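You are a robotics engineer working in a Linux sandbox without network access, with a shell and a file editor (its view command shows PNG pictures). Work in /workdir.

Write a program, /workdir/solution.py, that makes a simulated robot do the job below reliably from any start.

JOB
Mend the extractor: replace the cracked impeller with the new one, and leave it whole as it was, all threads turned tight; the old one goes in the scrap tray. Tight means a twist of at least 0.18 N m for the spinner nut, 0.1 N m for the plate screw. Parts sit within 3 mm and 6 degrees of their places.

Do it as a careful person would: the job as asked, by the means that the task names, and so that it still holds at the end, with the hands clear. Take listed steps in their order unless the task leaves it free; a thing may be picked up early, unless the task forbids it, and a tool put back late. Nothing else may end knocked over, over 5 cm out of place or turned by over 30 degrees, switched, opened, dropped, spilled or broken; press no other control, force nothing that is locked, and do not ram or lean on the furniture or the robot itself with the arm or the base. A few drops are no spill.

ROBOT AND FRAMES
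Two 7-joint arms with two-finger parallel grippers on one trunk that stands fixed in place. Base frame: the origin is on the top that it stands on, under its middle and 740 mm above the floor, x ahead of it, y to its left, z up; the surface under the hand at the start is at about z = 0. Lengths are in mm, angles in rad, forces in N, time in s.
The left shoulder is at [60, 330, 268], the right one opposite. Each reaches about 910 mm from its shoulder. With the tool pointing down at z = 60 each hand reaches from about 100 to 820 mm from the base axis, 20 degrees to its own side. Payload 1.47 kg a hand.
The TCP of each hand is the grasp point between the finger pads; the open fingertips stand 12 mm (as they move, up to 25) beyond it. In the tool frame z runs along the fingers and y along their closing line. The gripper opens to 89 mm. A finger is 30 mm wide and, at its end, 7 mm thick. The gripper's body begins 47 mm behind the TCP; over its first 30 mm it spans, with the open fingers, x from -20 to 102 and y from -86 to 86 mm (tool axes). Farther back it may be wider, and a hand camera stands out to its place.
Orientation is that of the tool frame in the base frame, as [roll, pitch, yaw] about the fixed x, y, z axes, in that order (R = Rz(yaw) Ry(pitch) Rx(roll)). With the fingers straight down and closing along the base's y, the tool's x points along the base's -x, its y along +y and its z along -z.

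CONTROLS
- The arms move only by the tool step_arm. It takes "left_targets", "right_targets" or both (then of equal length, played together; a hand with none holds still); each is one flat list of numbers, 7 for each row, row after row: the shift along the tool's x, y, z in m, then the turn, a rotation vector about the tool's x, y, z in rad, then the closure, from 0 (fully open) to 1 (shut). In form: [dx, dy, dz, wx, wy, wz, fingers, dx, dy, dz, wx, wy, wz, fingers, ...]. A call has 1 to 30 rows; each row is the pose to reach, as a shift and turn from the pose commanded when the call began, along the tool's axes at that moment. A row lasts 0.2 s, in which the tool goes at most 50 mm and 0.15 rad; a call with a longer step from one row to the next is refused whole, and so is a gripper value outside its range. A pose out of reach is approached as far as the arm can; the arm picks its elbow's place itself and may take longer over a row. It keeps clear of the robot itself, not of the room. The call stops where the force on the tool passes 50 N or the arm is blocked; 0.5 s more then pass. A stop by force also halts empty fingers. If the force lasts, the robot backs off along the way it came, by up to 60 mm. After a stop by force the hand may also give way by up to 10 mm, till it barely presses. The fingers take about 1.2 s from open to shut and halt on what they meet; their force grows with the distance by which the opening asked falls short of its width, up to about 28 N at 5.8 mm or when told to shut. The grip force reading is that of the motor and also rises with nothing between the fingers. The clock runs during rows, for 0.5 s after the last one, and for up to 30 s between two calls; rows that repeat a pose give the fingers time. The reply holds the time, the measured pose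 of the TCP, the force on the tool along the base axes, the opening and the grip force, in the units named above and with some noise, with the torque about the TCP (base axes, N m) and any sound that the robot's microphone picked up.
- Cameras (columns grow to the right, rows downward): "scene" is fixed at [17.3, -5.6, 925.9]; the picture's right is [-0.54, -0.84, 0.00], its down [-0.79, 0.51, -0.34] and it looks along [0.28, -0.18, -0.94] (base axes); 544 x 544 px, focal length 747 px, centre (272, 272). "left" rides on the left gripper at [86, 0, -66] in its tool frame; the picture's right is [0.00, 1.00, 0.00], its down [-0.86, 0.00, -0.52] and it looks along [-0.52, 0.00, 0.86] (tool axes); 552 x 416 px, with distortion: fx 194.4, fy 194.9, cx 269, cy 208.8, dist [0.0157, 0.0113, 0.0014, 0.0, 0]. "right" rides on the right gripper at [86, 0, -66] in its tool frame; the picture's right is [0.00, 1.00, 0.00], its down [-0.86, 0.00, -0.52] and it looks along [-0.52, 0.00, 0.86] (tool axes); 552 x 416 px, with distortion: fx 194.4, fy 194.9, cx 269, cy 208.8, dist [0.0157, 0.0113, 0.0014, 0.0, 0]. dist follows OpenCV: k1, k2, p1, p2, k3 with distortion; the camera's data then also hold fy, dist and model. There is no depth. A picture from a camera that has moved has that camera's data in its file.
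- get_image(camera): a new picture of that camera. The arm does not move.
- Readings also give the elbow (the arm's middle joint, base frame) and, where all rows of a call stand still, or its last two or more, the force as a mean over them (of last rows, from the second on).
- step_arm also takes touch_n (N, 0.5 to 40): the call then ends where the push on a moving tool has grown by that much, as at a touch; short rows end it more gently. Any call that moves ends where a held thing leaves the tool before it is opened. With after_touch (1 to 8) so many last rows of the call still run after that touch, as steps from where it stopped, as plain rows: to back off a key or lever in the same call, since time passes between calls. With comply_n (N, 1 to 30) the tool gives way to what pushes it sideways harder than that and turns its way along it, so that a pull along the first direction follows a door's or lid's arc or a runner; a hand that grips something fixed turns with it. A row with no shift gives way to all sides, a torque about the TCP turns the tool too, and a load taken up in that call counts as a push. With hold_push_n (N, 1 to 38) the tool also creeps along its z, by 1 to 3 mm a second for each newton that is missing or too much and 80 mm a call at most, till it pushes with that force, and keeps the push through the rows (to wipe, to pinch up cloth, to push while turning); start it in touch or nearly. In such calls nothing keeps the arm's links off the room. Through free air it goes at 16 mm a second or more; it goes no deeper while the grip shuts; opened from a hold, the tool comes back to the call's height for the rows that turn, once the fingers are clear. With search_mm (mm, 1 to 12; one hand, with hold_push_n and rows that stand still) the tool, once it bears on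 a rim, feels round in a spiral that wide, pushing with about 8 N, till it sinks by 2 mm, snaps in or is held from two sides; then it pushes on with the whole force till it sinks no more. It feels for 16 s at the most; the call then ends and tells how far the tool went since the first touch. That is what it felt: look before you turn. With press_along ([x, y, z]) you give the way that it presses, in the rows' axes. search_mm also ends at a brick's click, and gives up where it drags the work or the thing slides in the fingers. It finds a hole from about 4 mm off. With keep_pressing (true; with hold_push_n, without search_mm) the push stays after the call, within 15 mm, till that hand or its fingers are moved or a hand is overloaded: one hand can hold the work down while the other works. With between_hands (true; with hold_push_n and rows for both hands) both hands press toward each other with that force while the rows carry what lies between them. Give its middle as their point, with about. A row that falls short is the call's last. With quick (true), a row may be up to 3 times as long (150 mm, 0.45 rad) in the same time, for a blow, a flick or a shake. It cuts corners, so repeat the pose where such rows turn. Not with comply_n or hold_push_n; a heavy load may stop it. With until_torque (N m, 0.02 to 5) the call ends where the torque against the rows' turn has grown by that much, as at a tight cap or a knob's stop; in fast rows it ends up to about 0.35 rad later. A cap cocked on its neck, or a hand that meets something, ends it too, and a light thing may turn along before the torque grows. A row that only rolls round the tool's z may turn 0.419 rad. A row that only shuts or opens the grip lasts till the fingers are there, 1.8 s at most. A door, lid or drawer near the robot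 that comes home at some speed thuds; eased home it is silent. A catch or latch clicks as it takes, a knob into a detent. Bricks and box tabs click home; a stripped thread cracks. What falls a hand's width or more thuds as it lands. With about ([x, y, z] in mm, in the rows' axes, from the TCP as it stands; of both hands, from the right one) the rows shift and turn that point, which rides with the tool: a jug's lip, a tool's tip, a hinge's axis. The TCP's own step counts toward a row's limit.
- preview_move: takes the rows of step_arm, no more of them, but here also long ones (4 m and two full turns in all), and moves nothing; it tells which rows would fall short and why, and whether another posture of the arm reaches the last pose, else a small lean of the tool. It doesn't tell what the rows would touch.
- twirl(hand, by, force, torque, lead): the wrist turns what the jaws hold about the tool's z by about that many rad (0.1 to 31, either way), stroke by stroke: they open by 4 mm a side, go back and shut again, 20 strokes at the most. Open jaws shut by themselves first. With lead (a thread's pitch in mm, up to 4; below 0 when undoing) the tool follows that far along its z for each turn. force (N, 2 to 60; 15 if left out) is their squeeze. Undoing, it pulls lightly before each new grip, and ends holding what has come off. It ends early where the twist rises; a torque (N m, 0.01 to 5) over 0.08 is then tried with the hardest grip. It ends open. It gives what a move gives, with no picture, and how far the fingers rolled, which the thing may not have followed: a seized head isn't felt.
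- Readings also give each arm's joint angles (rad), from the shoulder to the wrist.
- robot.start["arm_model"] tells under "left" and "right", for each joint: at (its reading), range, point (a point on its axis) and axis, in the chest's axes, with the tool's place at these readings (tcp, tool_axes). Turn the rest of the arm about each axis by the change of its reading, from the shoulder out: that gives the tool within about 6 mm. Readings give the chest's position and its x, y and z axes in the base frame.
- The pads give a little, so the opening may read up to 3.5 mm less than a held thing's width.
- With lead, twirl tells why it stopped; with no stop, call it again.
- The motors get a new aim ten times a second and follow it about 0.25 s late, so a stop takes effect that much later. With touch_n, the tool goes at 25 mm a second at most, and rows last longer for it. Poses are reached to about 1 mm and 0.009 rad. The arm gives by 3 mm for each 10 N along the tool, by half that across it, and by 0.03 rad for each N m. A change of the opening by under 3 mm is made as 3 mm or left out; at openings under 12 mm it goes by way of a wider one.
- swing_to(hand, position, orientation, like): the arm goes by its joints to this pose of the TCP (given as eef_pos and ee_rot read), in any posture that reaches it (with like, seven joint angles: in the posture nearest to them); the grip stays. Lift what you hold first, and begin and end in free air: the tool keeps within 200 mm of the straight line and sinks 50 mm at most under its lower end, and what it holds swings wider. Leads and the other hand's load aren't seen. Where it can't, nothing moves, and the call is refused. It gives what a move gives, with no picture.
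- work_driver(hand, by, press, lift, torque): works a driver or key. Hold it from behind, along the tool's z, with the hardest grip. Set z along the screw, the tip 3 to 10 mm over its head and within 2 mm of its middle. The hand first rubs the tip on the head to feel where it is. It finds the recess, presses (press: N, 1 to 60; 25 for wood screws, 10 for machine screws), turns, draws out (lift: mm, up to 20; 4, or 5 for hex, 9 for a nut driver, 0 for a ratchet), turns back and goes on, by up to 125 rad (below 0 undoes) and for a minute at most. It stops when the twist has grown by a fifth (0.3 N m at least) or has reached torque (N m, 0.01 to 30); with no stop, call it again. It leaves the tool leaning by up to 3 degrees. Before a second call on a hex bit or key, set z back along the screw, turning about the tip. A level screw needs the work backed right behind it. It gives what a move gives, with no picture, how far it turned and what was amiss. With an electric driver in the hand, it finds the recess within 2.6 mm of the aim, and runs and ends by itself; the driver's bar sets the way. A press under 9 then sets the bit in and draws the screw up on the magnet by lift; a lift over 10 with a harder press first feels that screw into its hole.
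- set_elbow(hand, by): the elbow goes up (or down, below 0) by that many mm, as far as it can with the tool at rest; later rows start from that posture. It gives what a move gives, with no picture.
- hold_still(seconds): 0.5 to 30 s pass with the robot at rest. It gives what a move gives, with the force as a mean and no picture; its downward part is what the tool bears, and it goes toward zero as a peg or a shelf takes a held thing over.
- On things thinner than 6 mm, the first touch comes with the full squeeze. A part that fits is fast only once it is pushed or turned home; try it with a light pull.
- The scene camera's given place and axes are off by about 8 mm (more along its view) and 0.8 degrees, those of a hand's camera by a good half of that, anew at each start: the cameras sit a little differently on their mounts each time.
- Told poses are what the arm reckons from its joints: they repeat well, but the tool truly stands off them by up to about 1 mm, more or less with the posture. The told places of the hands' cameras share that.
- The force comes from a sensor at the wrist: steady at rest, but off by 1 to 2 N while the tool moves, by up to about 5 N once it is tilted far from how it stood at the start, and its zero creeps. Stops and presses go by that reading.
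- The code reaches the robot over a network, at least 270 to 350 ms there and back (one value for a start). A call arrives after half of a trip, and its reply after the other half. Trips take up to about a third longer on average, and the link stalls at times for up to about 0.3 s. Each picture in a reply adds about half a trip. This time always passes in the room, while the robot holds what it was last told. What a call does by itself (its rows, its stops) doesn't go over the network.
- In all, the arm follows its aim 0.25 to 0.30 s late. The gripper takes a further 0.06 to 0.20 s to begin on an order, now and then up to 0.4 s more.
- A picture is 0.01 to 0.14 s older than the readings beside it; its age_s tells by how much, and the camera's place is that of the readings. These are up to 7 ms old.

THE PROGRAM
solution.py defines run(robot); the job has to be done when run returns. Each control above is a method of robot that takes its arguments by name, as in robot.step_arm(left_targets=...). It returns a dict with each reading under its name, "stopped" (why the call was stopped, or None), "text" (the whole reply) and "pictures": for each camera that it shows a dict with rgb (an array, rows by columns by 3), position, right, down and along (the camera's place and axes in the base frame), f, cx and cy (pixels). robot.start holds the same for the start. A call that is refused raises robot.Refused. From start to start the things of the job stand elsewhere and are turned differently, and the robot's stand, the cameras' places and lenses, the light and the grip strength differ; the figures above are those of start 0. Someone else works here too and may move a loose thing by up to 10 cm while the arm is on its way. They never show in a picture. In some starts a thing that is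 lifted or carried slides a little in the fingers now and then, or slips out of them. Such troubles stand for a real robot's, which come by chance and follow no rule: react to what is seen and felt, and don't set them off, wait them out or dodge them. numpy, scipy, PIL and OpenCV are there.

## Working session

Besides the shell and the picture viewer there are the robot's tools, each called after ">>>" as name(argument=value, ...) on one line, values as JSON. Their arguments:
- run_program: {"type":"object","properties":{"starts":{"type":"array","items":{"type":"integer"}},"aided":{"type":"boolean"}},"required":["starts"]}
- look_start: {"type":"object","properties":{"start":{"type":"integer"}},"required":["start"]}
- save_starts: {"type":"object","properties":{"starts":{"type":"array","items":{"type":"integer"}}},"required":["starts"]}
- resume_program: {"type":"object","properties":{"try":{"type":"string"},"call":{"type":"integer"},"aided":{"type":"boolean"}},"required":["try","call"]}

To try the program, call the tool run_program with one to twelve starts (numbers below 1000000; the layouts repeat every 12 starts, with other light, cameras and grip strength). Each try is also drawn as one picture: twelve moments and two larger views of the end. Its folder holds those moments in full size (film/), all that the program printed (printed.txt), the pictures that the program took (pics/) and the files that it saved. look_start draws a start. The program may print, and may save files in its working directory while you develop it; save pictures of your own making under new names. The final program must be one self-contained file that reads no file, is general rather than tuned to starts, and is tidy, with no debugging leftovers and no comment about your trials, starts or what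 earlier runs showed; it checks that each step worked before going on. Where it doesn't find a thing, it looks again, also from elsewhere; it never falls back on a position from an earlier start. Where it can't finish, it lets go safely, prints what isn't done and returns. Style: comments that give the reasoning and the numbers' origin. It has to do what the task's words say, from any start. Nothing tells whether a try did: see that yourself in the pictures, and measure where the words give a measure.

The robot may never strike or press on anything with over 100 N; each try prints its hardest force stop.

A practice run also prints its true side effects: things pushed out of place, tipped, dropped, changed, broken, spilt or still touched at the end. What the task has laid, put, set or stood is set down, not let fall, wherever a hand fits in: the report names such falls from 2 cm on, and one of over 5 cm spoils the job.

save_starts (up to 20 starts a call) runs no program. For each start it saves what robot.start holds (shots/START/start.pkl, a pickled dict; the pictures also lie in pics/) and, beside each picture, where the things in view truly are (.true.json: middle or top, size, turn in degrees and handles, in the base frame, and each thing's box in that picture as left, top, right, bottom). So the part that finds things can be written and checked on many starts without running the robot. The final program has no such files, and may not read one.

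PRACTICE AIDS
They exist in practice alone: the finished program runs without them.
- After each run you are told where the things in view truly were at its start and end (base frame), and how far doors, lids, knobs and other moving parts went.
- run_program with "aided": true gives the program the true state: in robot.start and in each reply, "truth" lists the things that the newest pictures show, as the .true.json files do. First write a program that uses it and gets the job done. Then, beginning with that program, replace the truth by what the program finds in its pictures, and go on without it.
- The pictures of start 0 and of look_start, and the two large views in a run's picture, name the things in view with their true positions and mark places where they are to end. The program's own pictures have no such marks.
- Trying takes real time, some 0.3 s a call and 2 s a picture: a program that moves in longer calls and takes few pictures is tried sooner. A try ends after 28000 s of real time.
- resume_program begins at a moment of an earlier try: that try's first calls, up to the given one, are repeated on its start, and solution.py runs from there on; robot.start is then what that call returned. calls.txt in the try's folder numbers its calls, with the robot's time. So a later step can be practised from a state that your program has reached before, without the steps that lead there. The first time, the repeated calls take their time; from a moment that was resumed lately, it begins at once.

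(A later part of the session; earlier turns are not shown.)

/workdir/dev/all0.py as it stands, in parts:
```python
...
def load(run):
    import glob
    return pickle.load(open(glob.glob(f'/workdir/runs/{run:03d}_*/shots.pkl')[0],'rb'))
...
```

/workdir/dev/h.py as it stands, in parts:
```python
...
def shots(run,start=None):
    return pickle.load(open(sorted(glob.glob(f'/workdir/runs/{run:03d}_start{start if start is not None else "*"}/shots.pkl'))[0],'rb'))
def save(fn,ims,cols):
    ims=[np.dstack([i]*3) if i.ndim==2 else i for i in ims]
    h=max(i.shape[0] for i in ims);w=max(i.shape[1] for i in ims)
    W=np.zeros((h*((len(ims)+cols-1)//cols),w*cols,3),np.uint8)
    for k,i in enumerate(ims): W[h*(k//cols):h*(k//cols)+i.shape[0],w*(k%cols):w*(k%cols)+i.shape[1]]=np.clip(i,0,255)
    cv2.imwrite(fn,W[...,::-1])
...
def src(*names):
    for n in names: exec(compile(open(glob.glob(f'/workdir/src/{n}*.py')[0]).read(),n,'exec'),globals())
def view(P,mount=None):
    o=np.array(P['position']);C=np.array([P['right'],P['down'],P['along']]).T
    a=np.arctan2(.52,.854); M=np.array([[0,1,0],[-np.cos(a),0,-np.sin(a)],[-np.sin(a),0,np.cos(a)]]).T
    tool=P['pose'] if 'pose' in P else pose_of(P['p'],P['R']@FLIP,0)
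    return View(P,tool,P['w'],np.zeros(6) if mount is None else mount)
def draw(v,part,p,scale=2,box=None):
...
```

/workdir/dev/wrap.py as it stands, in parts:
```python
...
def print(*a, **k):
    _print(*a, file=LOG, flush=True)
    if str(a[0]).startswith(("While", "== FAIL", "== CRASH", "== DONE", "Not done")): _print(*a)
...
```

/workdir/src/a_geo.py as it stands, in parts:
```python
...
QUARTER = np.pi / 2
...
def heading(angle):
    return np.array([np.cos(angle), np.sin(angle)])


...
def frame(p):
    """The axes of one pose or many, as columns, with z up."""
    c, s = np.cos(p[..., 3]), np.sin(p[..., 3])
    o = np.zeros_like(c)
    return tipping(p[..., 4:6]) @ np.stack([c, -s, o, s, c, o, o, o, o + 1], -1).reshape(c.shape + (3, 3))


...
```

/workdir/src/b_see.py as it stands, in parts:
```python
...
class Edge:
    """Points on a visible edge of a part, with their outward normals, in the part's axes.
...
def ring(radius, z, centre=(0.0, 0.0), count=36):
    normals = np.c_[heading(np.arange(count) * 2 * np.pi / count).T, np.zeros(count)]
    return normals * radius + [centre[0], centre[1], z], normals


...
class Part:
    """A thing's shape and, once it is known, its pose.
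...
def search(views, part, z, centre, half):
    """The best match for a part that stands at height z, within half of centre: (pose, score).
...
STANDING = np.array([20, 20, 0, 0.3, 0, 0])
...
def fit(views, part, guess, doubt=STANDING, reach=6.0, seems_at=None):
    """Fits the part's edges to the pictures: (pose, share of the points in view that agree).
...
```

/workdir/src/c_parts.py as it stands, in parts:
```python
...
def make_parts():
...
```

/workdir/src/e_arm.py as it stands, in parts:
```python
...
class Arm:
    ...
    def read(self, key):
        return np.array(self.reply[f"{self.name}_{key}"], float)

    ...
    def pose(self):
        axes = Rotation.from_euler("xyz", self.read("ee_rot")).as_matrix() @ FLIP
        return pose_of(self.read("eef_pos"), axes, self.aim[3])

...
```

```bash
cd /workdir && cat > dev/e36.py <<'E'
import re,sys,glob
for f in sorted(glob.glob('/workdir/runs/%03d_start*/log.txt'%int(sys.argv[1]))):
    L=open(f).read().split('\n'); out=[]; off=None; prev=None
    for l in L:
        m=re.match(r'\s+#(\d+) t\d+ \w (\w+) n(\d+) (\S*) \((\S+) (\S+) (\S+) y(\S+) .*Mz(\S+) w',l)
        if m:
            c,who,n,o,x,y,z,yaw,mz=m.groups()
            if who=='gauge_driver' and o=='h5': off=float(z)-56
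            if who in('turn_screw','wind') and o.startswith('h') and int(n)>4: out.append('%.1f%s'%(float(z)-off,'' if abs(float(mz))<0.08 else '!(%s #%s)'%(mz,c)))
            if who=='wiggle': out.append('w')
        m=re.search(r'screw x1 \((\S+) (\S+) (\S+) .*true z \[(\S+), (\S+)\]',l)
        if m: out.append('\n    [see %s true %.0f]'%(m.group(3),float(m.group(5)[:-0 or None])-3))
        if 'STEP 4' in l: break
    print(f.split('/')[-2],' '.join(out))
E
python dev/e36.py 35
```

```text
035_start48 
    [see 56.9 true 57] 57.7 58.2 56.3 
    [see 58.5 true 59] 59.9 60.6 61.5 62.2 63.0 59.8 
    [see 63.0 true 63] 62.8 60.6 
    [see 62.8 true 63] 62.8 60.3 
    [see 62.7 true 63] 62.9 62.8 
    [see 56.7 true 57] 57.5 58.3 59.0 60.0 60.4 61.1 61.5 w 62.6 58.5 
    [see 62.2 true 63] 63.2 63.1
035_start49 
    [see 57.2 true 57] 57.2 58.0 58.6 59.4 60.3 60.9 61.3 62.3 62.3 
    [see 56.8 true 57] 57.5 57.9 58.8 59.5 60.0 60.7 61.6 62.2 62.3
035_start50 
    [see 57.3 true 57] 57.4 57.9 57.7 58.6 58.2 59.2 59.1 59.7 59.9 60.5 60.5 61.5 61.4 62.0 62.0 62.7 62.8 62.6 
    [see 57.3 true 57] 57.8 57.5 57.6 58.2 58.1 58.7 58.9 59.6 59.6 60.3 60.2 61.1 61.0 61.8 61.8 62.5 62.4 63.0
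035_start51 
    [see 57.2 true 57] 58.1 57.7 57.3 58.4 58.1 59.2 58.8 59.9 59.5 60.6 60.4 61.3 61.0 62.1 61.9 62.9 62.5 63.1 
    [see 57.3 true 57] 57.9 57.5 57.3 58.1 58.1 59.0 58.8 59.6 59.3 60.4 60.1 61.0 61.0 61.8 61.5 62.4 62.4 62.8
035_start52 
    [see 56.7 true 57] 57.5 w 58.2 59.0 59.7 60.2 w 60.7 62.5 62.1 62.8 
    [see 57.0 true 57] 57.6 58.4 59.9 59.6 60.4 61.1 57.2 
    [see 61.2 true 62] 62.7 61.1 
    [see 62.7 true 63] 63.0 61.2 
    [see 62.9 true 63] 63.0 62.9!(-0.34 #253)
035_start53 
    [see 57.0 true 57] 57.8 58.4 59.1 59.8 60.7 61.3 61.8 62.9 62.8 
    [see 56.8 true 57] 57.4 58.1 58.7 59.5 60.2 60.8 61.6 62.2 62.5
035_start54 
    [see 57.0 true 57] 57.6 58.2 58.9 59.9 60.6 61.2 61.7 62.7 62.8 
    [see 57.2 true 57] 57.4 58.3 58.9 59.6 60.3 61.1 61.9 62.7 62.7
035_start55 
    [see 57.2 true 57] 58.0 57.2 w 56.1 55.7 
    [see 56.9 true 57] 57.2 57.8 w 57.9 58.2 55.7 55.7 
    [see 58.0 true 59] w 58.8 58.9 55.5 55.4 
    [see 58.7 true 60] 59.6 60.2 w 55.9 55.9 
    [see 60.8 true 60] 60.3 61.0 61.0!(0.08 #245) 61.6 61.5 62.4 62.4 62.8 
    [see 57.3 true 57] 58.2 57.4 57.3 57.5 57.5 57.8 57.8 58.0 58.0 58.4 58.3 58.4 58.4 58.7 58.6 59.0 58.8 58.9 59.1 59.3 59.4 59.6 59.4 59.7 59.8 60.2 60.0 60.5 60.4 60.5 60.6 60.6 60.8 61.0 60.8 61.3 61.3 61.2 61.5 61.7 61.4 61.9 61.8!(0.08 #382) 62.2 62.1 62.5!(-0.08 #388) 62.5!(0.08 #392) 62.5 62.6 62.6 62.7!(0.08 #402) 62.7 62.7 62.5 63.9 61.2 
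    [see 62.6 true 63] 62.9 63.0 63.8 63.1!(-0.54 #433) w 55.9 55.6!(-0.09 #439) 
    [see 63.3 true 63] 63.3 63.2 63.4 63.1 63.2 63.4 63.3 63.3 63.3 63.2 63.1 63.2
035_start56 
    [see 57.0 true 57] 57.6 58.1 58.8 59.6 60.2 60.9 61.8 62.4 62.5 
    [see 56.7 true 57] 57.5 58.2 59.0 59.5 60.3 61.0 61.8 62.5 62.6
035_start57 
    [see 56.9 true 57] 58.2 58.7 59.4 59.9 60.6 61.5 62.3 62.9 
    [see 56.9 true 57] 57.9 58.7 59.3 60.0 60.6 61.4 62.2 62.7
035_start58 
035_start59 
    [see 57.1 true 57] 57.5 58.2 55.1 
    [see 58.4 true 59] 59.9 60.3 59.5 
    [see 60.5 true 61] 61.8 62.6 62.7 
    [see 57.2 true 57] 57.4 58.2 58.8 59.7 60.4 57.0 
    [see 60.7 true 61] 60.0 60.9 58.6 
    [see 61.1 true 63] w 62.9!(-0.48 #244) 62.9
```

```bash
cd /workdir && ls runs/035_start52/film | head -20; ls shots | head -30; python - <<'E'
import cv2,glob,numpy as np
ims=[]
for s in range(48,60):
    f=sorted(glob.glob(f'/workdir/runs/035_start{s}/film/*'))[0]
    im=cv2.imread(f); ims.append(cv2.resize(im,(480,int(480*im.shape[0]/im.shape[1]))))
h=ims[0].shape[0]
W=np.vstack([np.hstack(ims[4*r:4*r+4]) for r in range(3)]); cv2.imwrite('/workdir/dev/a.png',W); print(W.shape)
E
```

```text
00_0s.png
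01_35s.png
02_71s.png
03_95s.png
04_137s.png
05_180s.png
06_252s.png
07_317s.png
08_442s.png
09_548s.png
10_718s.png
11_773s.png
0
1
10
1000
1001
11
12
13
14
15
16
17
18
19
2
20
21
22
23
24
25
28
29
3
31
32
33
34
35
36
(900, 1920, 3)
```

View /workdir/dev/a.png

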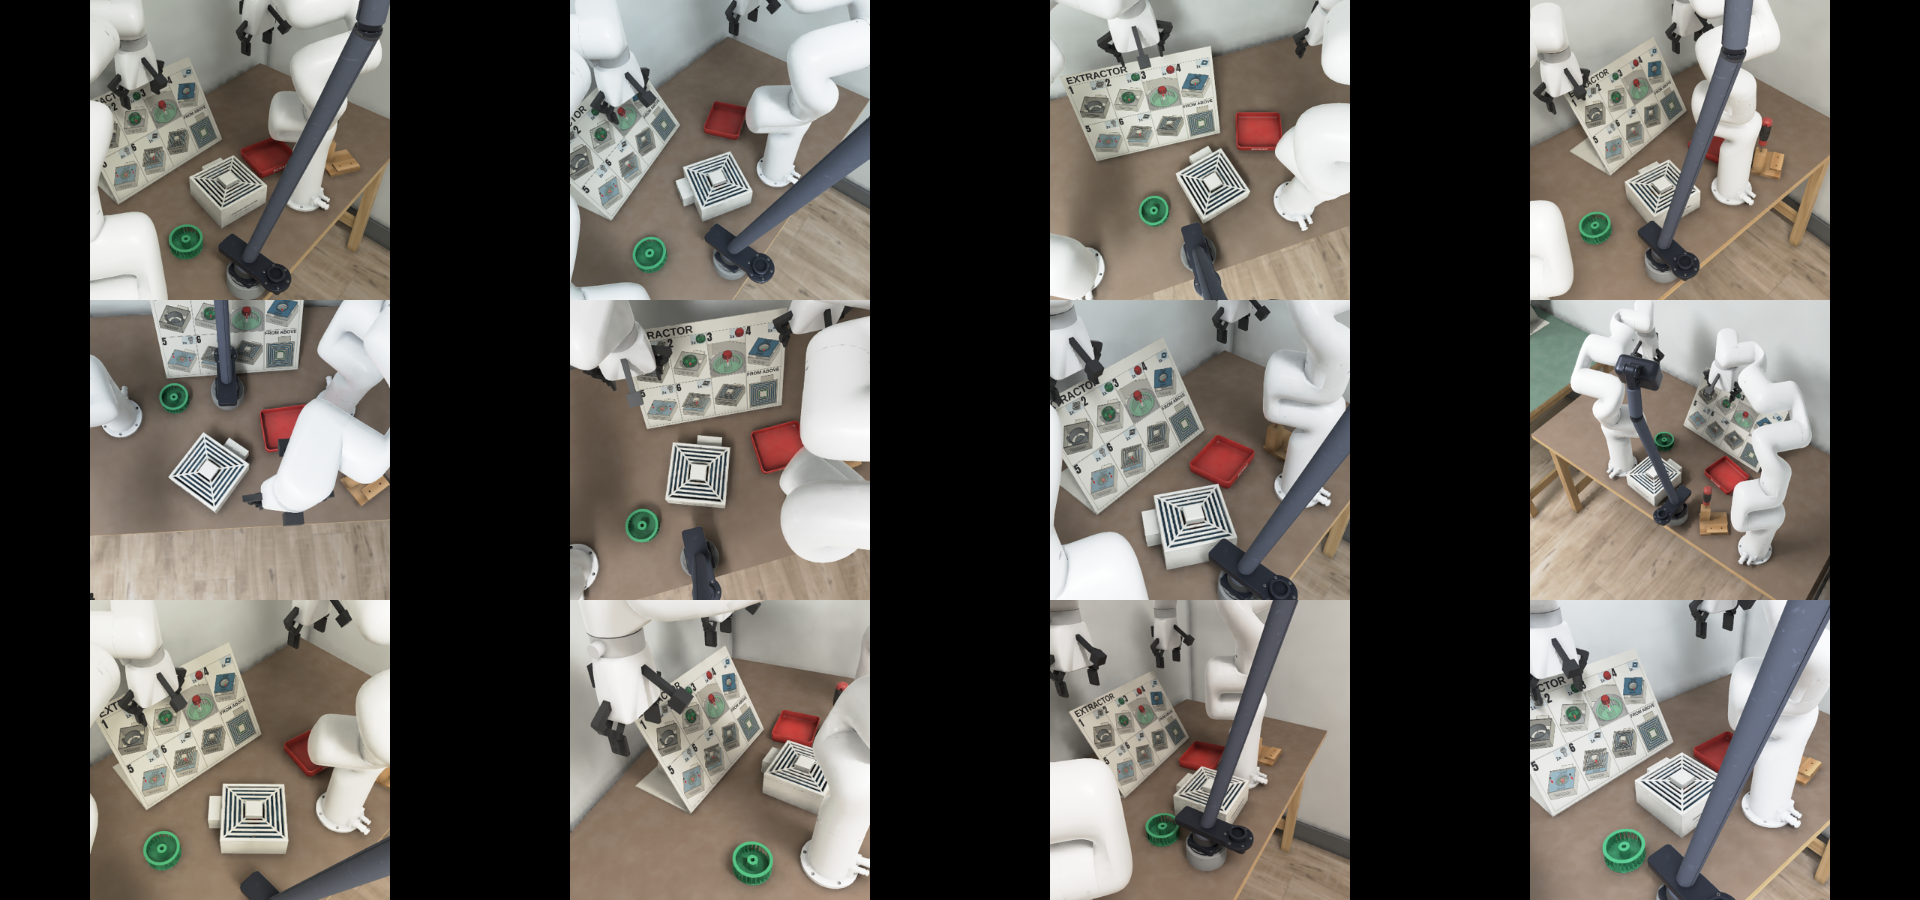

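```bash
cd /workdir && grep -l "left the tool" runs/*/log.txt runs/*/printed.txt runs/*/calls.txt 2>/dev/null; grep -h -B3 "left the tool\|held thing" runs/0[0-3]*/log.txt | cut -c1-170 | head -30; python - <<'E'
import pickle,glob
for s in range(12):
    try: S=pickle.load(open(f'/workdir/shots/{s}/start.pkl','rb')); print(s,S['left_eef_pos'],S['right_eef_pos'],S['left_ee_rot'])
    except Exception as e: print(s,e)
E
cat > dev/e37.py <<'E'
import h; from h import *; src(*'abcdefg'); globals().update(vars(h))
ims=[]
for s in (49,50,51,52,53,54,56):
    for P in shots(35,s):
        if P['load']=='nut' and 'check_load' in P['who']:
            v=view(P,P['mount']); t=[t for t in P['truth'] if t['name']=='spinner nut'][0]
            part=make_parts()[3]; at=pose(t['centre'],t['foot_top_z'][0],0)
            im=draw(v,part,at,5,400); ims.append(im); print(s,P['call'],P['pose'],t['centre'],t['foot_top_z'],t.get('size'))
save('a.png',ims[:8],4)
E
cd dev; python e37.py
```

```text
runs/035_start48/log.txt
runs/010_start6/printed.txt
runs/035_start48/printed.txt
  #384 t769 l align n3  (221.2 -169.8 138.3 y-57.0 l0.2,0.1) F[1.4 0.4 0.3] Mz0.00 w88.7  
  #385 t773 l fetch n14 t5 (221.4 -169.8 72.8 y-57.0 l0.2,0.1) F[1.4 0.2 0.3] Mz0.00 w88.7  
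  #386 t775 l grip n1  (221.1 -170.2 73.4 y-57.0 l0.2,0.2) F[0.8 0.3 2.9] Mz-0.01 w81.9  
  #387 t777 l lift n10 t7 (221.5 -170.6 86.4 y-57.0 l-0.2,0.1) F[1.3 0.5 0.3] Mz0.00 w13.6 row 6 (left hand): the held thing left the tool; the commanded p 
While taking off the plate: left hand: stopped in row 6 (left hand): the held thing left the tool; the commanded pose is now the measured one.
0 [461.2, -28.4, 290.4] [377.8, -515.0, 293.1] [3.14, 0.0, 3.14]
1 [390.3, -29.4, 307.6] [400.9, -500.5, 272.2] [3.141, 0.002, 3.142]
2 [462.5, -6.4, 252.3] [348.7, -404.1, 339.9] [-3.141, 0.0, -3.142]
3 [456.7, -73.1, 252.8] [353.0, -499.8, 321.9] [-3.142, 0.0, -3.142]
4 [543.9, 147.5, 285.6] [549.5, -330.5, 286.3] [3.14, -0.002, -3.142]
5 [463.0, 5.7, 301.8] [439.1, -466.5, 270.3] [-3.141, 0.0, -3.141]
6 [462.7, -3.8, 348.1] [384.2, -348.0, 328.4] [3.141, 0.0, -3.142]
7 [355.6, 524.0, 359.6] [462.6, 6.0, 260.1] [-3.14, 0.0, -3.142]
8 [385.8, -68.4, 336.5] [345.0, -445.4, 360.0] [3.141, 0.0, -3.142]
9 [391.3, 500.7, 296.7] [462.6, -1.4, 293.7] [3.141, 0.0, 3.141]
10 [390.6, -31.5, 263.2] [302.4, -431.6, 271.8] [3.141, 0.0, -3.141]
11 [506.3, -20.5, 288.1] [430.6, -474.4, 253.4] [3.139, -0.002, 3.142]
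49 304 [ 340.2  -199.4   107.6    -1.08    0.      0.  ] [340.0, -199.0, 87.0] [77.0, 97.0] [28.0, 28.0, 20.0]
50 325 [260.7  160.4  108.     1.19   0.    -0.  ] [260.0, 160.0, 88.0] [78.0, 98.0] [28.0, 28.0, 20.0]
50 378 [174.1  -97.5  108.     3.46   0.    -0.  ] [176.0, -97.0, 88.0] [78.0, 98.0] [28.0, 28.0, 20.0]
50 423 [285.3   47.8  113.6    1.03   0.03   0.05] [283.0, 45.0, 94.0] [83.0, 105.0] [28.0, 28.0, 20.0]
50 453 [176.2  -96.1  107.4    3.47   0.    -0.  ] [178.0, -96.0, 87.0] [77.0, 97.0] [28.0, 28.0, 20.0]
50 500 [284.3   46.1  112.5    1.04   0.02   0.04] [283.0, 44.0, 93.0] [82.0, 103.0] [28.0, 28.0, 20.0]
50 518 [175.1  -96.3  107.6    3.47  -0.01  -0.  ] [177.0, -96.0, 88.0] [77.0, 98.0] [28.0, 28.0, 20.0]
50 567 [285.    47.9  113.8    1.04   0.03   0.05] [283.0, 45.0, 94.0] [83.0, 105.0] [28.0, 28.0, 20.0]
51 328 [578.    99.4  105.5   -0.42  -0.02   0.01] [578.0, 99.0, 86.0] [75.0, 96.0] [28.0, 28.0, 20.0]
52 360 [320.1   80.3  107.4    1.01   0.     0.01] [321.0, 80.0, 87.0] [77.0, 97.0] [28.0, 28.0, 20.0]
53 290 [ 500.5  -478.9   107.8    -0.33   -0.     -0.  ] [501.0, -479.0, 88.0] [78.0, 98.0] [28.0, 28.0, 20.0]
54 292 [199.3  120.3  108.     1.27   0.01  -0.  ] [200.0, 120.0, 88.0] [78.0, 98.0] [28.0, 28.0, 20.0]
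56 292 [339.4  300.5  107.1   -0.11   0.    -0.  ] [338.0, 300.0, 87.0] [77.0, 98.0] [28.0, 28.0, 20.0]
```

View /workdir/dev/a.png

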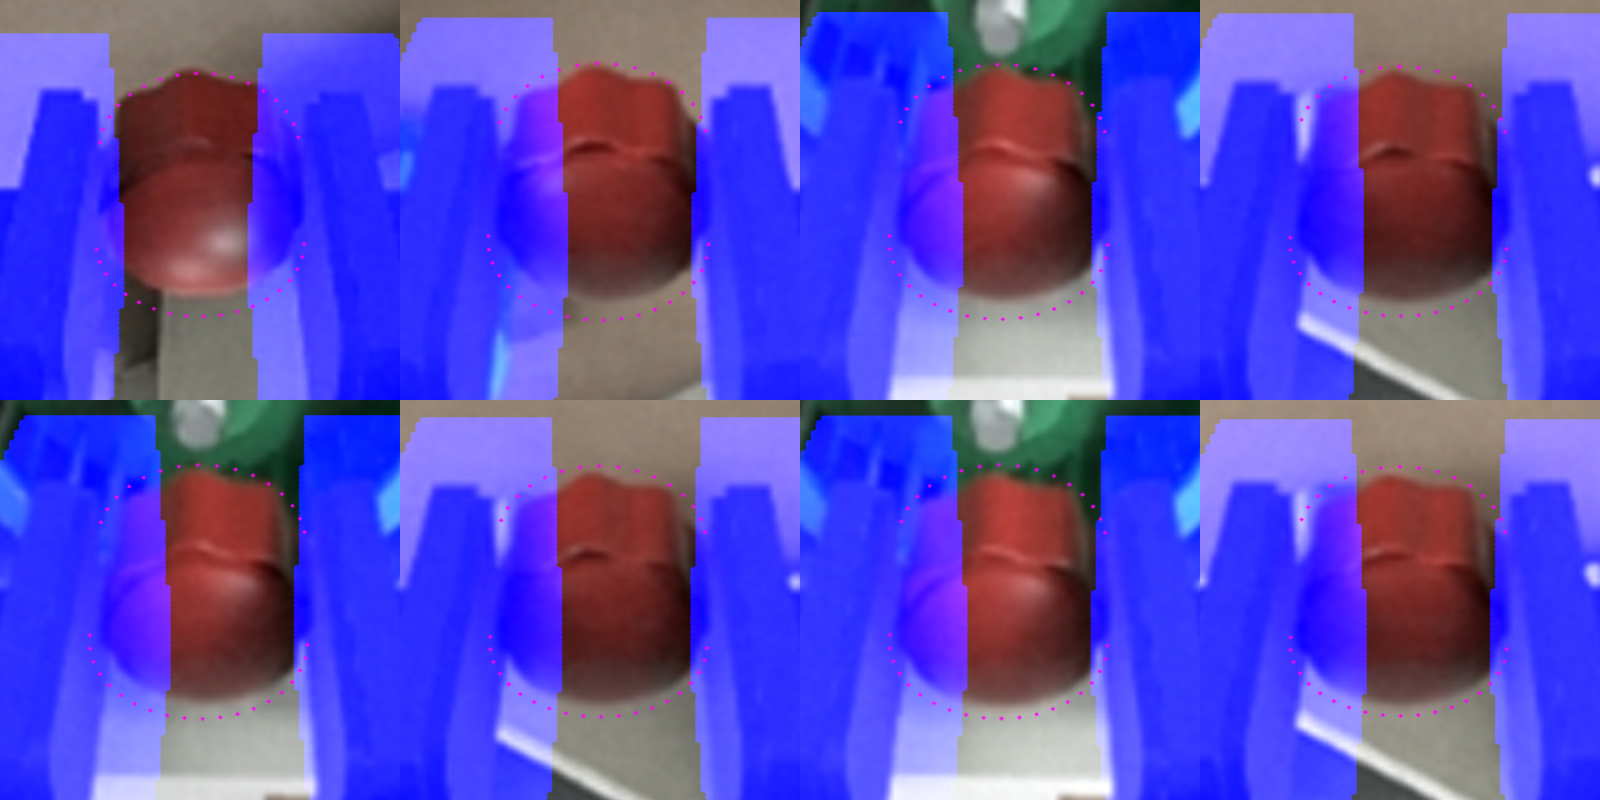

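```bash
cd /workdir && cat > dev/e38.py <<'E'
import h; from h import *; src(*'abcdefg'); globals().update(vars(h))
data=[]
for s in (49,50,51,52,53,54,56):
    for P in shots(35,s):
        t=[t for t in P['truth'] or [] if t['name']=='spinner nut']
        if not t: continue
        t=t[0]; v=view(P,P['mount'])
        if P['load']=='nut' and 'check_load' in P['who'] and t['tilt']<2: data.append((s,'hand',v,pose(t['centre'],t['centre'][2]-10,v.tool[3])))
        elif P['load'] is None and np.hypot(*(v.tool[:2]-t['centre'][:2]))<30 and P['step'] in (5,8) and t['centre'][2]<15: data.append((s,'hover',v,pose(t['centre'],t['centre'][2]-10,v.tool[3])))
for rt,zt,rf in ((13,17,14),(11.5,15.5,13.3),(11,15.5,13.3),(11.5,14.5,13.3),(11.5,14.5,12.8),(11.0,14.5,13.0),(12,13.5,13.0)):
    part=Part('nut',14,20,0,[Edge(ring(rt,zt),'red',foot=ring(rf,0))])
    out=[]
    for s,k,v,at in data:
        p,sh=fit([v],part,at,np.array([4,1,0.01,0,0,0]) if k=='hand' else STANDING,8)
        out.append('%s%s %.2f'%(k[1],((p-at)[:3]@frame(at))[:2].round(1),sh))
    print(rt,zt,rf,' '.join(out))
E
cd dev; python e38.py; grep -v "search\|refused" ../runs/035_start50/log.txt | awk '/STEP 6/,/#42[0-9] /' | cut -c1-175
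```

```text
13 17 14 a[ 2.5 -1.9] 0.47 a[-1.1  0.3] 0.44 o[-1.8 -0.5] 0.42 a[0.3 1.6] 0.40 o[-2.4  0.4] 0.42 o[-2.   1.1] 0.69 o[-2.3 -0.2] 0.50 o[-2.   0.8] 0.67 o[ 1.5 -0.2] 0.56 a[1.5 1.5] 0.48 o[-1.7 -0.9] 0.44 a[-0.7  1.2] 0.40 a[ 0. -1.] 0.33 a[-1.2  0.2] 0.56 a[ 2. -1.] 0.42 a[0. 0.] 0.00 a[0. 0.] 0.00
11.5 15.5 13.3 a[ 0.6 -0.1] 1.00 a[0.  0.3] 0.70 o[-0.8 -0.6] 0.92 a[-0.1 -0.2] 0.95 o[-1.4  0.1] 0.94 o[-1.5  0.7] 1.00 o[-1.4 -0. ] 0.97 o[-1.5  0.7] 1.00 o[-1.6 -0.3] 0.89 a[-0.5 -0.2] 0.95 o[-0.8 -1. ] 0.86 a[-0.1 -0.1] 0.95 a[-1.7  0.9] 0.94 a[-0.3  0.5] 0.90 a[-1.3 -0.3] 1.00 a[0.4 0.3] 0.62 a[-0.4  1. ] 1.00
11 15.5 13.3 a[0.3 0.2] 1.00 a[-0.3  0. ] 0.68 o[-1.2 -0.4] 0.92 a[-0.4 -0.7] 0.95 o[-1.7  0.1] 0.94 o[-1.8  0.8] 1.00 o[-1.7 -0.1] 0.94 o[-1.7  0.8] 1.00 o[-1.8 -0.4] 0.86 a[-0.9 -0.5] 1.00 o[-1.1 -1. ] 0.83 a[-0.4 -0.4] 0.95 a[-2.1  1. ] 0.95 a[-0.6  0.6] 0.86 a[-1.7 -0. ] 0.90 a[-0.1  0.4] 0.81 a[-0.8  1. ] 0.94
11.5 14.5 13.3 a[-0.1  0.2] 0.95 a[-0.8 -0.3] 0.76 o[-1.2 -0.5] 0.94 a[-0.9 -0.5] 1.00 o[-1.8  0.1] 0.94 o[-1.6  0.7] 1.00 o[-1.8 -0.1] 0.97 o[-1.6  0.7] 1.00 o[-1.9 -0.3] 0.86 a[-1.2 -0.5] 0.85 o[-1.2 -1. ] 0.83 a[-1.  -0.4] 0.89 a[-2.6  1. ] 0.72 a[-1.   0.7] 0.81 a[-2.1  0.1] 0.79 a[-0.7  0.5] 0.81 a[-1.3  0.6] 0.76
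11.5 14.5 12.8 a[0.2 0.4] 0.85 a[-0.4 -0.4] 0.71 o[-1.  -0.3] 0.92 a[-0.7 -0.6] 0.82 o[-1.6  0.4] 0.94 o[-1.3  0.8] 1.00 o[-1.5  0. ] 0.92 o[-1.3  0.8] 1.00 o[-1.8  0.2] 0.83 a[-0.9 -0.6] 0.75 o[-1.1 -0.4] 0.81 a[-0.8 -0.5] 0.79 a[-2.7  0.9] 0.68 a[-0.4  0.6] 0.71 a[-1.8  0.4] 0.79 a[-0.4  0.6] 0.71 a[-0.9  0.3] 0.56
11.0 14.5 13.0 a[-0.2  0.8] 0.68 a[-0.5 -0.2] 0.57 o[-1.5 -0.2] 0.75 a[-1.4 -0.8] 0.76 o[-2.1  0.3] 0.81 o[-1.7  0.8] 1.00 o[-1.9 -0.2] 0.94 o[-1.7  0.8] 1.00 o[-2.3  0.2] 0.75 a[-1.7 -0.8] 0.76 o[-1.6 -0.3] 0.72 a[-1.5 -0.5] 0.74 a[-3.3  0.7] 0.58 a[-0.6  0.7] 0.45 a[-2.5  0.5] 0.70 a[-0.7  0.5] 0.71 a[-1.3 -0. ] 0.53
12 13.5 13.0 a[-0.1  0.5] 0.75 a[-0.4 -0.1] 0.58 o[-1.1 -0.4] 0.97 a[-1.1 -0.6] 0.79 o[-1.7  0.4] 0.94 o[-1.2  0.7] 1.00 o[-1.7  0. ] 0.97 o[-1.3  0.7] 1.00 o[-1.9  0. ] 0.83 a[-1.2 -0.8] 0.63 o[-1.2 -0.6] 0.86 a[-1.6 -0.4] 0.72 a[-3.4  0.5] 0.61 a[-0.5  0.4] 0.48 a[-2.4  0.5] 0.72 a[-0.4  0.3] 0.31 a[-1.   0.1] 0.44
== STEP 6 putting the cracked impeller in the tray at call 329 cpu 14
  #331 t806 r travel n9  (175.3 -97.2 116.0 y58.5 l0.2,-0.0) F[-0.3 -0.1  0.1] Mz-0.02 w38.4  
      screws [([549.0, -343.0, 9.0], [0.0, 18.0], 0)]
    fit[30] housing x1 (175.0 -97.8 0.0 y286.7 l0.0,0.0) share 0.65 moved 0.8 err [-0.73 -0.79] dyaw -0.3 true z [0.0, 62.0] tilt 0
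    fit[30] housing x1 (175.0 -97.8 0.0 y286.7 l0.0,0.0) share 0.65 moved 0.8 err [-0.73 -0.79] dyaw -0.3 true z [0.0, 62.0] tilt 0
  #333 t809 r align n3  (174.1 -97.4 116.0 y61.7 l0.2,0.1) F[-0.5 -0.1  0.1] Mz-0.01 w38.4  
  #334 t810 r align n3  (174.9 -97.8 116.6 y61.7 l0.2,0.1) F[0.  0.2 0.2] Mz-0.02 w38.4  
  #335 t814 r fetch n14 t5 (175.1 -97.7 50.2 y61.7 l0.2,0.2) F[-0.4 -0.4  0.1] Mz-0.01 w38.4  
  #336 t816 r grip n1  (175.2 -97.6 50.4 y61.7 l0.2,0.1) F[-0.6 -0.4  0.3] Mz-0.02 w23.2  
  #337 t818 r lift n10 t7 (175.3 -97.8 74.4 y61.7 l0.2,0.1) F[-0.1  0.1 -0.4] Mz-0.02 w23.2  
  #338 t820 r lift n4  (175.4 -98.3 116.8 y61.6 l0.3,0.1) F[ 0.  -0.1 -0.4] Mz-0.01 w23.2  
  #340 t825 r travel n16  (312.5 -308.4 115.6 y0.0 l0.3,0.1) F[-0.3  0.  -0.2] Mz-0.01 w23.2  
      screws [([549.0, -343.0, 9.0], [0.0, 18.0], 0)]
    fit[31] tray x1 (314.0 -310.6 0.0 y72.0 l0.0,0.0) share 0.74 moved 2.2 err [ 1.02 -0.6 ] dyaw -0.0 true z [0.0, 30.0] tilt 0
    fit[31] tray x1 (314.0 -310.6 0.0 y72.0 l0.0,0.0) share 0.74 moved 3.3 err [ 1.02 -0.6 ] dyaw -0.0 true z [0.0, 30.0] tilt 0
      screws [([549.0, -343.0, 9.0], [0.0, 18.0], 0)]
    fit[32] old impeller x1 (316.5 -308.5 78.7 y0.0 l-0.5,0.1) share 0.72 moved 4.4 err [ 3.38 -0.45] dyaw 0.0 true z [77.0, 111.0] tilt 0
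    fit[32] old impeller x1 (306.3 -308.5 77.6 y0.0 l0.3,0.1) share 0.00 moved 0.0 err [-6.6  -0.43] dyaw 0.0 true z [77.0, 111.0] tilt 0
    fit[32] old impeller x1 (317.9 -308.8 74.5 y0.0 l-4.5,0.1) share 0.78 moved 3.2 err [ 3.51 -0.79] dyaw 0.0 true z [77.0, 111.0] tilt 0
  #343 t827 r scrap_old n3  (311.2 -310.2 85.4 y0.0 l4.8,0.1) F[-0.3  0.2  0.1] Mz-0.03 w23.2  
  #344 t830 r lower n11 t3 (311.9 -310.0 45.2 y0.0 l4.7,0.1) F[-0.2  0.   0. ] Mz-0.02 w23.2 row 11 (right hand): the force on the tool changed by as much as 
  #345 t832 r grip n1  (312.1 -310.0 45.3 y0.0 l4.7,0.1) F[-0.1  0.   0.4] Mz-0.01 w38.4  
  #346 t834 r release n5  (311.6 -310.5 112.3 y0.0 l4.6,0.1) F[0.1 0.3 0. ] Mz-0.02 w38.4  
== STEP 7 putting in the new impeller at call 346 cpu 15
  #348 t838 r travel n13  (159.1 88.4 105.2 y67.4 l-0.3,-0.2) F[-0.3 -0.2  0.2] Mz-0.02 w38.4  
      screws [([549.0, -343.0, 9.0], [0.0, 18.0], 0), ([454.0, -419.0, 9.0], [0.0, 18.0], 0)]
    fit[33] new impeller x1 (158.9 90.7 0.0 y0.0 l0.0,0.0) share 1.00 moved 2.1 err [0.87 0.65] dyaw 0.0 true z [0.0, 34.0] tilt 0
    fit[33] new impeller x1 (158.9 90.7 0.0 y0.0 l0.0,0.0) share 1.00 moved 0.3 err [0.87 0.65] dyaw 0.0 true z [0.0, 34.0] tilt 0
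  #350 t840 r align n3  (158.7 91.0 105.1 y67.4 l-0.3,-0.2) F[-0.2 -0.1 -0.2] Mz-0.02 w38.4  
  #351 t844 r fetch n14 t5 (158.7 90.5 38.6 y67.4 l0.3,-0.2) F[-0.3 -0.2  0.1] Mz-0.02 w38.4  
  #352 t845 r grip n1  (158.8 90.5 38.7 y67.4 l0.3,-0.2) F[-0.4 -0.1  0.1] Mz-0.02 w23.6  
  #353 t848 r lift n10 t7 (159.0 90.4 62.6 y67.4 l0.3,-0.2) F[ 0.  -0.2 -0.2] Mz-0.02 w23.6  
  #354 t850 r lift n5  (159.0 90.3 116.4 y67.4 l0.2,-0.3) F[-0.4 -0.2 -0.5] Mz-0.03 w23.6  
  #356 t853 r travel n10  (175.2 -98.1 116.8 y67.4 l-0.1,0.2) F[-0.4 -0.2 -0.3] Mz-0.02 w23.6  
      screws [([549.0, -343.0, 9.0], [0.0, 18.0], 0), ([454.0, -419.0, 9.0], [0.0, 18.0], 0)]
    fit[34] housing x1 (175.1 -97.7 0.0 y286.7 l0.0,0.0) share 0.75 moved 0.1 err [-0.63 -0.7 ] dyaw -0.3 true z [0.0, 62.0] tilt 0
    fit[34] housing x1 (175.1 -97.7 0.0 y286.7 l0.0,0.0) share 0.75 moved 0.1 err [-0.63 -0.7 ] dyaw -0.3 true z [0.0, 62.0] tilt 0
      screws [([549.0, -343.0, 9.0], [0.0, 18.0], 0), ([454.0, -419.0, 9.0], [0.0, 18.0], 0)]
    fit[35] new impeller x1 (175.7 -97.7 77.7 y67.4 l0.0,0.6) share 0.89 moved 1.3 err [0.72 0.53] dyaw 0.0 true z [78.0, 113.0] tilt 1
    fit[35] new impeller x1 (173.0 -103.8 78.8 y67.4 l-0.1,0.2) share 0.00 moved 0.0 err [-2.05 -5.71] dyaw 0.0 true z [78.0, 113.0] tilt 1
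    fit[35] new impeller x1 (175.8 -97.0 78.1 y67.4 l-0.1,0.3) share 0.89 moved 4.7 err [0.78 1.06] dyaw 0.0 true z [78.0, 113.0] tilt 1
  #359 t856 r align n3  (174.5 -98.7 105.7 y67.4 l-0.3,-0.3) F[-0.3  0.  -0.5] Mz-0.02 w23.6  
  #360 t858 r lower n15 t3 (174.6 -98.3 92.0 y67.5 l-0.4,-0.5) F[-0.1  0.  -0.6] Mz-0.02 w23.6 row 6 (right hand): the force on the tool changed by as much as  
  #361 t862 r wiggle n18 h3 (175.1 -99.1 75.9 y67.5 l-0.4,-0.5) F[-0.4  0.8 -0.7] Mz-0.02 w23.6  
  #362 t865 r lower n8 t3 (175.1 -98.3 50.8 y67.5 l-0.4,-0.5) F[-0.1 -0.1  0.3] Mz-0.03 w23.6 row 8 (right hand): the force on the tool changed by as much as  
  #363 t866 r grip n1  (175.1 -98.3 50.7 y67.5 l-0.4,-0.5) F[-0.2 -0.1 -0.1] Mz-0.02 w37.6  
  #364 t868 r release n5  (174.7 -97.9 116.4 y67.5 l-0.5,-0.6) F[-0.4 -0.1  0.1] Mz-0.03 w37.6  
== STEP 8 tightening the spinner nut at call 364 cpu 15
  #366 t872 r travel n9  (259.6 160.3 95.5 y68.0 l0.1,0.1) F[-0.2  0.1  0. ] Mz-0.02 w43.6  
      screws [([549.0, -343.0, 9.0], [0.0, 18.0], 0)]
    fit[36] nut x1 (260.8 162.6 0.0 y68.1 l0.0,0.0) share 0.44 moved 3.1 err [-1.2 -1.4] dyaw 0.0 true z [0.0, 20.0] tilt 0
    fit[36] nut x1 (263.4 165.8 0.0 y68.1 l0.0,0.0) share 0.56 moved 1.0 err [1.41 1.81] dyaw 0.0 true z [0.0, 20.0] tilt 0
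  #368 t874 r align n3  (263.0 165.4 95.9 y68.4 l0.0,0.1) F[-0.2  0.   0.1] Mz-0.03 w43.6  
  #369 t875 r align n3  (263.5 166.5 95.7 y67.9 l0.1,0.1) F[-0.4  0.  -0.2] Mz-0.02 w43.6  
  #370 t877 r align n3  (263.0 165.7 95.8 y68.4 l0.1,0.1) F[-0.4  0.   0.2] Mz-0.02 w43.6  
  #371 t880 r fetch n14 t5 (263.6 165.5 30.0 y68.4 l0.1,0.1) F[-0.4 -0.2 -0.1] Mz-0.02 w43.6  
  #372 t882 r grip n1  (263.5 165.5 30.2 y68.4 l0.1,0.1) F[-0.5 -0.2  0.1] Mz-0.02 w27.2  
  #373 t885 r lift n10 t7 (263.3 166.1 54.5 y68.4 l0.1,0.1) F[-0.3 -0.1  0.1] Mz-0.03 w27.2  
  #374 t887 r lift n5  (263.0 166.2 107.8 y68.4 l0.1,0.1) F[-0.2  0.2  0.1] Mz-0.01 w27.2  
  #376 t892 r travel n19  (174.1 -97.5 108.0 y198.4 l0.1,-0.1) F[-0.5 -0.1 -0.3] Mz-0.02 w27.2  
      screws [([549.0, -343.0, 9.0], [0.0, 18.0], 0)]
    fit[37] housing x1 (175.3 -96.4 0.0 y286.9 l0.0,0.0) share 0.65 moved 1.3 err [0.53 2.57] dyaw -0.1 true z [0.0, 62.0] tilt 0
    fit[37] housing x1 (175.3 -96.4 0.0 y286.9 l0.0,0.0) share 0.65 moved 1.3 err [0.53 2.57] dyaw -0.1 true z [0.0, 62.0] tilt 0
      screws [([549.0, -343.0, 9.0], [0.0, 18.0], 0)]
    fit[38] nut x1 (179.4 -96.6 72.9 y198.4 l3.8,1.2) share 0.76 moved 7.4 err [4.05 0.62] dyaw 0.0 true z [78.0, 98.0] tilt 0
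    fit[38] nut x1 (180.7 -96.0 71.7 y198.4 l3.4,1.0) share 0.86 moved 6.4 err [5.33 1.19] dyaw 0.0 true z [78.0, 98.0] tilt 0
    fit[38] nut x1 (177.7 -97.4 74.6 y198.4 l3.8,1.2) share 0.52 moved 10.1 err [ 2.35 -0.22] dyaw 0.0 true z [78.0, 98.0] tilt 0
  #379 t895 r align n3  (166.5 -99.0 93.5 y198.9 l-3.1,-1.1) F[-0.3 -0.3 -0.3] Mz-0.01 w27.2  
  #380 t896 r lower n3 t3 (166.8 -98.5 85.3 y198.9 l-3.1,-1.1) F[-0.4 -0.3  0.8] Mz-0.02 w27.2 row 3 (right hand): the force on the tool changed by as much as  
  #380 t896 r put_on_nut n17 h4 (166.8 -98.5 85.3 y198.9 l-3.1,-1.1) F[-0.4 -0.3  0.8] Mz-0.02 w27.2 row 3 (right hand): the force on the tool changed by as much as  
  #382 t906 r put_on_nut n35 h4 (177.6 -105.5 85.2 y-71.6 l1.1,-3.3) F[ 1.3 -1.   4.1] Mz-0.02 w27.2  
  #383 t908 r nut_holds n5  (177.5 -104.8 87.5 y-71.3 l1.2,-3.3) F[0.1 0.  0. ] Mz-0.02 w27.2  
  #384 t909 r put_on_nut n3  (177.4 -105.2 94.0 y-71.3 l1.2,-3.3) F[-0.2  0.  -0.4] Mz-0.03 w27.2  
  #384 t909 r put_on_nut n13  (177.4 -105.2 94.0 y-71.3 l1.2,-3.3) F[-0.2  0.  -0.4] Mz-0.03 w27.2  
  #386 t918 r put_on_nut n35  (166.2 -98.8 94.0 y198.5 l-3.4,-1.2) F[-0.4 -0.1 -0.2] Mz-0.03 w27.2  
  #387 t920 r align n3  (166.3 -98.0 94.0 y198.5 l-3.4,-1.2) F[-0.3  0.1 -0.1] Mz-0.02 w27.2  
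  #388 t922 r align n3  (165.9 -98.9 94.0 y198.5 l-3.4,-1.2) F[-0.2 -0.2  0.2] Mz-0.02 w27.2  
  #389 t923 r align n3  (167.0 -99.2 94.0 y198.5 l-3.4,-1.2) F[-0.4 -0.1  0. ] Mz-0.02 w27.2  
  #390 t925 r lower n4 t3 (167.1 -99.2 85.1 y198.5 l-3.4,-1.2) F[-0.2 -0.5  0.7] Mz-0.01 w27.2 row 4 (right hand): the force on the tool changed by as much as  
  #391 t929 r wiggle n18 h3 (167.0 -99.6 85.1 y198.5 l-3.4,-1.2) F[ 0.2 -0.3  0.7] Mz-0.02 w27.2  
  #391 t929 r put_on_nut n17 h4 (167.0 -99.6 85.1 y198.5 l-3.4,-1.2) F[ 0.2 -0.3  0.7] Mz-0.02 w27.2  
  #393 t939 r put_on_nut n35 h4 (177.9 -105.6 85.3 y-71.6 l0.9,-3.3) F[ 0.4 -0.5  4.3] Mz-0.02 w27.2  
  #394 t941 r nut_holds n5  (177.1 -105.1 87.0 y-71.3 l0.8,-3.3) F[ 0.   0.1 -0.3] Mz-0.02 w27.2  
  #395 t942 r put_on_nut n3  (177.4 -104.6 93.9 y-71.2 l0.9,-3.3) F[ 0.1  0.  -0.2] Mz-0.03 w27.2  
  #395 t942 r put_on_nut n13  (177.4 -104.6 93.9 y-71.2 l0.9,-3.3) F[ 0.1  0.  -0.2] Mz-0.03 w27.2  
  #397 t951 r put_on_nut n35  (166.6 -98.5 94.4 y198.6 l-3.2,-1.0) F[-0.1  0.   0. ] Mz-0.02 w27.2  
  #398 t953 r align n3  (166.6 -98.6 94.0 y198.5 l-3.3,-0.9) F[-0.4  0.1 -0.2] Mz-0.02 w27.2  
  #399 t955 r lower n4 t3 (166.4 -99.3 85.0 y198.5 l-3.3,-0.9) F[-0.4 -0.5  0.8] Mz-0.03 w27.2 row 4 (right hand): the force on the tool changed by as much as  
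  #400 t959 r wiggle n18 h3 (166.5 -99.1 85.0 y198.5 l-3.3,-0.9) F[-0.1 -0.5  1.1] Mz-0.03 w27.2  
  #400 t959 r put_on_nut n17 h4 (166.5 -99.1 85.0 y198.5 l-3.3,-0.9) F[-0.1 -0.5  1.1] Mz-0.03 w27.2  
  #402 t968 r put_on_nut n35 h4 (178.0 -105.6 85.1 y-71.7 l1.2,-3.4) F[ 1.8 -0.6  4.2] Mz-0.03 w27.2  
  #403 t970 r nut_holds n5  (177.4 -104.9 86.9 y-71.3 l1.4,-3.4) F[0.  0.2 0.1] Mz-0.03 w27.2  
  #404 t972 r put_on_nut n3  (177.5 -105.2 93.4 y-71.3 l1.4,-3.4) F[-0.2  0.1  0. ] Mz-0.03 w27.2  
  #404 t972 r put_on_nut n13  (177.5 -105.2 93.4 y-71.3 l1.4,-3.4) F[-0.2  0.1  0. ] Mz-0.03 w27.2  
  #406 t981 r put_on_nut n35  (166.5 -98.7 93.6 y198.7 l-3.3,-1.2) F[-0.2  0.1  0.1] Mz-0.02 w27.2  
  #407 t983 r align n3  (166.6 -98.5 94.0 y198.6 l-3.3,-1.2) F[-0.4  0.  -0.1] Mz-0.02 w27.2  
  #408 t985 r lower n4 t3 (166.1 -99.3 85.1 y198.6 l-3.3,-1.2) F[-0.2 -0.4  0.5] Mz-0.03 w27.2 row 4 (right hand): the force on the tool changed by as much as  
  #409 t989 r wiggle n18 h3 (166.9 -98.7 84.9 y198.6 l-3.5,-1.3) F[ 0.9 -0.4  2.7] Mz-0.02 w27.2  
  #409 t989 r put_on_nut n17 h4 (166.9 -98.7 84.9 y198.6 l-3.5,-1.3) F[ 0.9 -0.4  2.7] Mz-0.02 w27.2  
  #411 t998 r put_on_nut n35 h4 (177.8 -105.6 85.0 y-71.5 l1.2,-3.3) F[-0.5 -0.2  4.2] Mz-0.03 w27.2  
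  #412 t1000 r nut_holds n5  (178.0 -105.1 87.7 y-71.3 l1.1,-3.2) F[-0.1 -0.1  0. ] Mz-0.03 w27.2  
  #413 t1002 r put_on_nut n3  (178.0 -105.4 94.0 y-71.3 l1.1,-3.2) F[-0.3  0.2  0. ] Mz-0.03 w27.2  
  #413 t1002 r put_on_nut n13  (178.0 -105.4 94.0 y-71.3 l1.1,-3.2) F[-0.3  0.2  0. ] Mz-0.03 w27.2  
  #415 t1011 r put_on_nut n35  (166.2 -98.9 93.2 y198.8 l-3.3,-1.0) F[-0.3 -0.1 -0.2] Mz-0.02 w27.2  
While tightening the spinner nut: the spinner nut doesn't catch its thread.
  #416 t1012 l free_hands n1  (299.8 330.4 390.1 y-25.7 l0.1,0.2) F[-0.1 -0.2  0.8] Mz-0.01 w62.0  
  #417 t1013 r free_hands n1  (166.3 -98.9 93.2 y198.7 l-3.3,-0.9) F[-0.5  0.  -0.2] Mz-0.02 w27.2  
  #418 t1015 r free_hands n6 t5 (166.3 -99.2 105.3 y198.7 l-3.2,-1.0) F[-0.5 -0.3 -0.4] Mz-0.03 w27.2  
  #419 t1018 r lift n10 t7 (166.4 -99.3 129.2 y198.7 l-3.3,-0.9) F[-0.7 -0.1 -0.3] Mz-0.03 w27.2  
  #420 t1019 r lift n1  (166.5 -99.1 130.3 y198.7 l-3.2,-1.0) F[-0.5  0.1 -0.2] Mz-0.02 w27.2  
```

```bash
cd /workdir && cat > dev/e39.py <<'E'
import h; from h import *; src(*'abcdefg'); globals().update(vars(h))
TN = {"grille": "fan grille", "plate": "inlet plate", "nut": "spinner nut", "old impeller": "cracked impeller","new impeller": "new impeller"}
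for run,ss in ((34,range(36,48)),(35,range(48,60))):
  for s in ss:
    out=[]
    try: S=shots(run,s)
    except Exception: continue
    for P in S:
        if P['load'] in TN and 'check_load' in P['who']:
            t=[t for t in P['truth'] if t['name']==TN[P['load']]]
            if t: t=t[0]; out.append('%s%s t%d'%(P['load'][:3],((np.array(t['centre'])-P['pose'][:3])@frame(P['pose'])).round(1),t['tilt']))
    print(s,' '.join(out))
ims=[]
part=make_parts()[0]
for s,k in ((48,52),(57,26),(52,36),(54,28),(50,37),(50,34)):
    P=shots(35,s)[k]; v=view(P,P['mount']); t=[t for t in P['truth'] if t['name']=='fan housing'][0]; y=np.radians(t['yaw'])
    at=pose(np.array(t['centre'][:2])-17*heading(y+QUARTER),0,y)
    ims.append(cv2.resize(draw(v,part,at,2),None,fx=.6,fy=.6,interpolation=cv2.INTER_AREA))
save('a.png',ims,3)
E
cd dev; python e39.py
```

```text
36 
37 
38 gri[  0.8  -0.8 -26.8] t1
39 gri[ -0.6   0.4 -27.6] t1
40 
41 gri[  1.9  -0.4 -28.5] t1
42 
43 
44 gri[  0.4   0.6 -27.5] t0
45 
46 
47 
48 gri[ -0.   -0.4 -26.7] t0
49 gri[  0.6  -0.1 -27.6] t0 pla[ -0.3  -0.1 -13.3] t1 nut[ -0.4   0.  -20.6] t0
50 gri[ -1.    0.3 -27.6] t0 pla[  1.1   0.4 -11.9] t0 nut[ -0.7   0.5 -20. ] t0 old[  0.6   0.4 -21.6] t0 new[  0.1   0.3 -21.8] t1 nut[ -2.    0.2 -20. ] t0 nut[ -2.5   0.4 -19.8] t4 nut[ -1.8   0.6 -20.4] t0 nut[ -1.6   0.  -19.6] t3 nut[ -1.8   0.3 -19.6] t0 nut[ -2.3   0.2 -20. ] t4
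51 gri[ -0.2  -0.3 -27.3] t1 pla[  0.7  -0.4 -13. ] t0 nut[ -0.2  -0.4 -19.5] t1
52 gri[  0.5   0.2 -27. ] t0 pla[  2.1  -0.  -12.7] t0 pla[  2.6   0.2 -12.4] t1 nut[  0.3  -0.9 -20.4] t0
53 gri[  0.9  -0.4 -27.1] t0 pla[  0.7   0.  -13.5] t0 nut[  0.4   0.  -19.8] t0
54 gri[  0.2  -0.7 -27. ] t0 pla[  2.4  -0.6 -13.7] t0 nut[ -0.   -0.9 -20. ] t1
55 gri[  0.8   0.  -29.2] t0
56 gri[  0.1  -1.  -27. ] t0 pla[  2.1  -0.1 -13.6] t0 nut[ -1.3  -0.7 -20.1] t0
57 gri[ -0.7   0.3 -27. ] t0
58 gri[  0.5  -0.1 -27.5] t0
59 gri[  0.7   0.3 -27.6] t0
```

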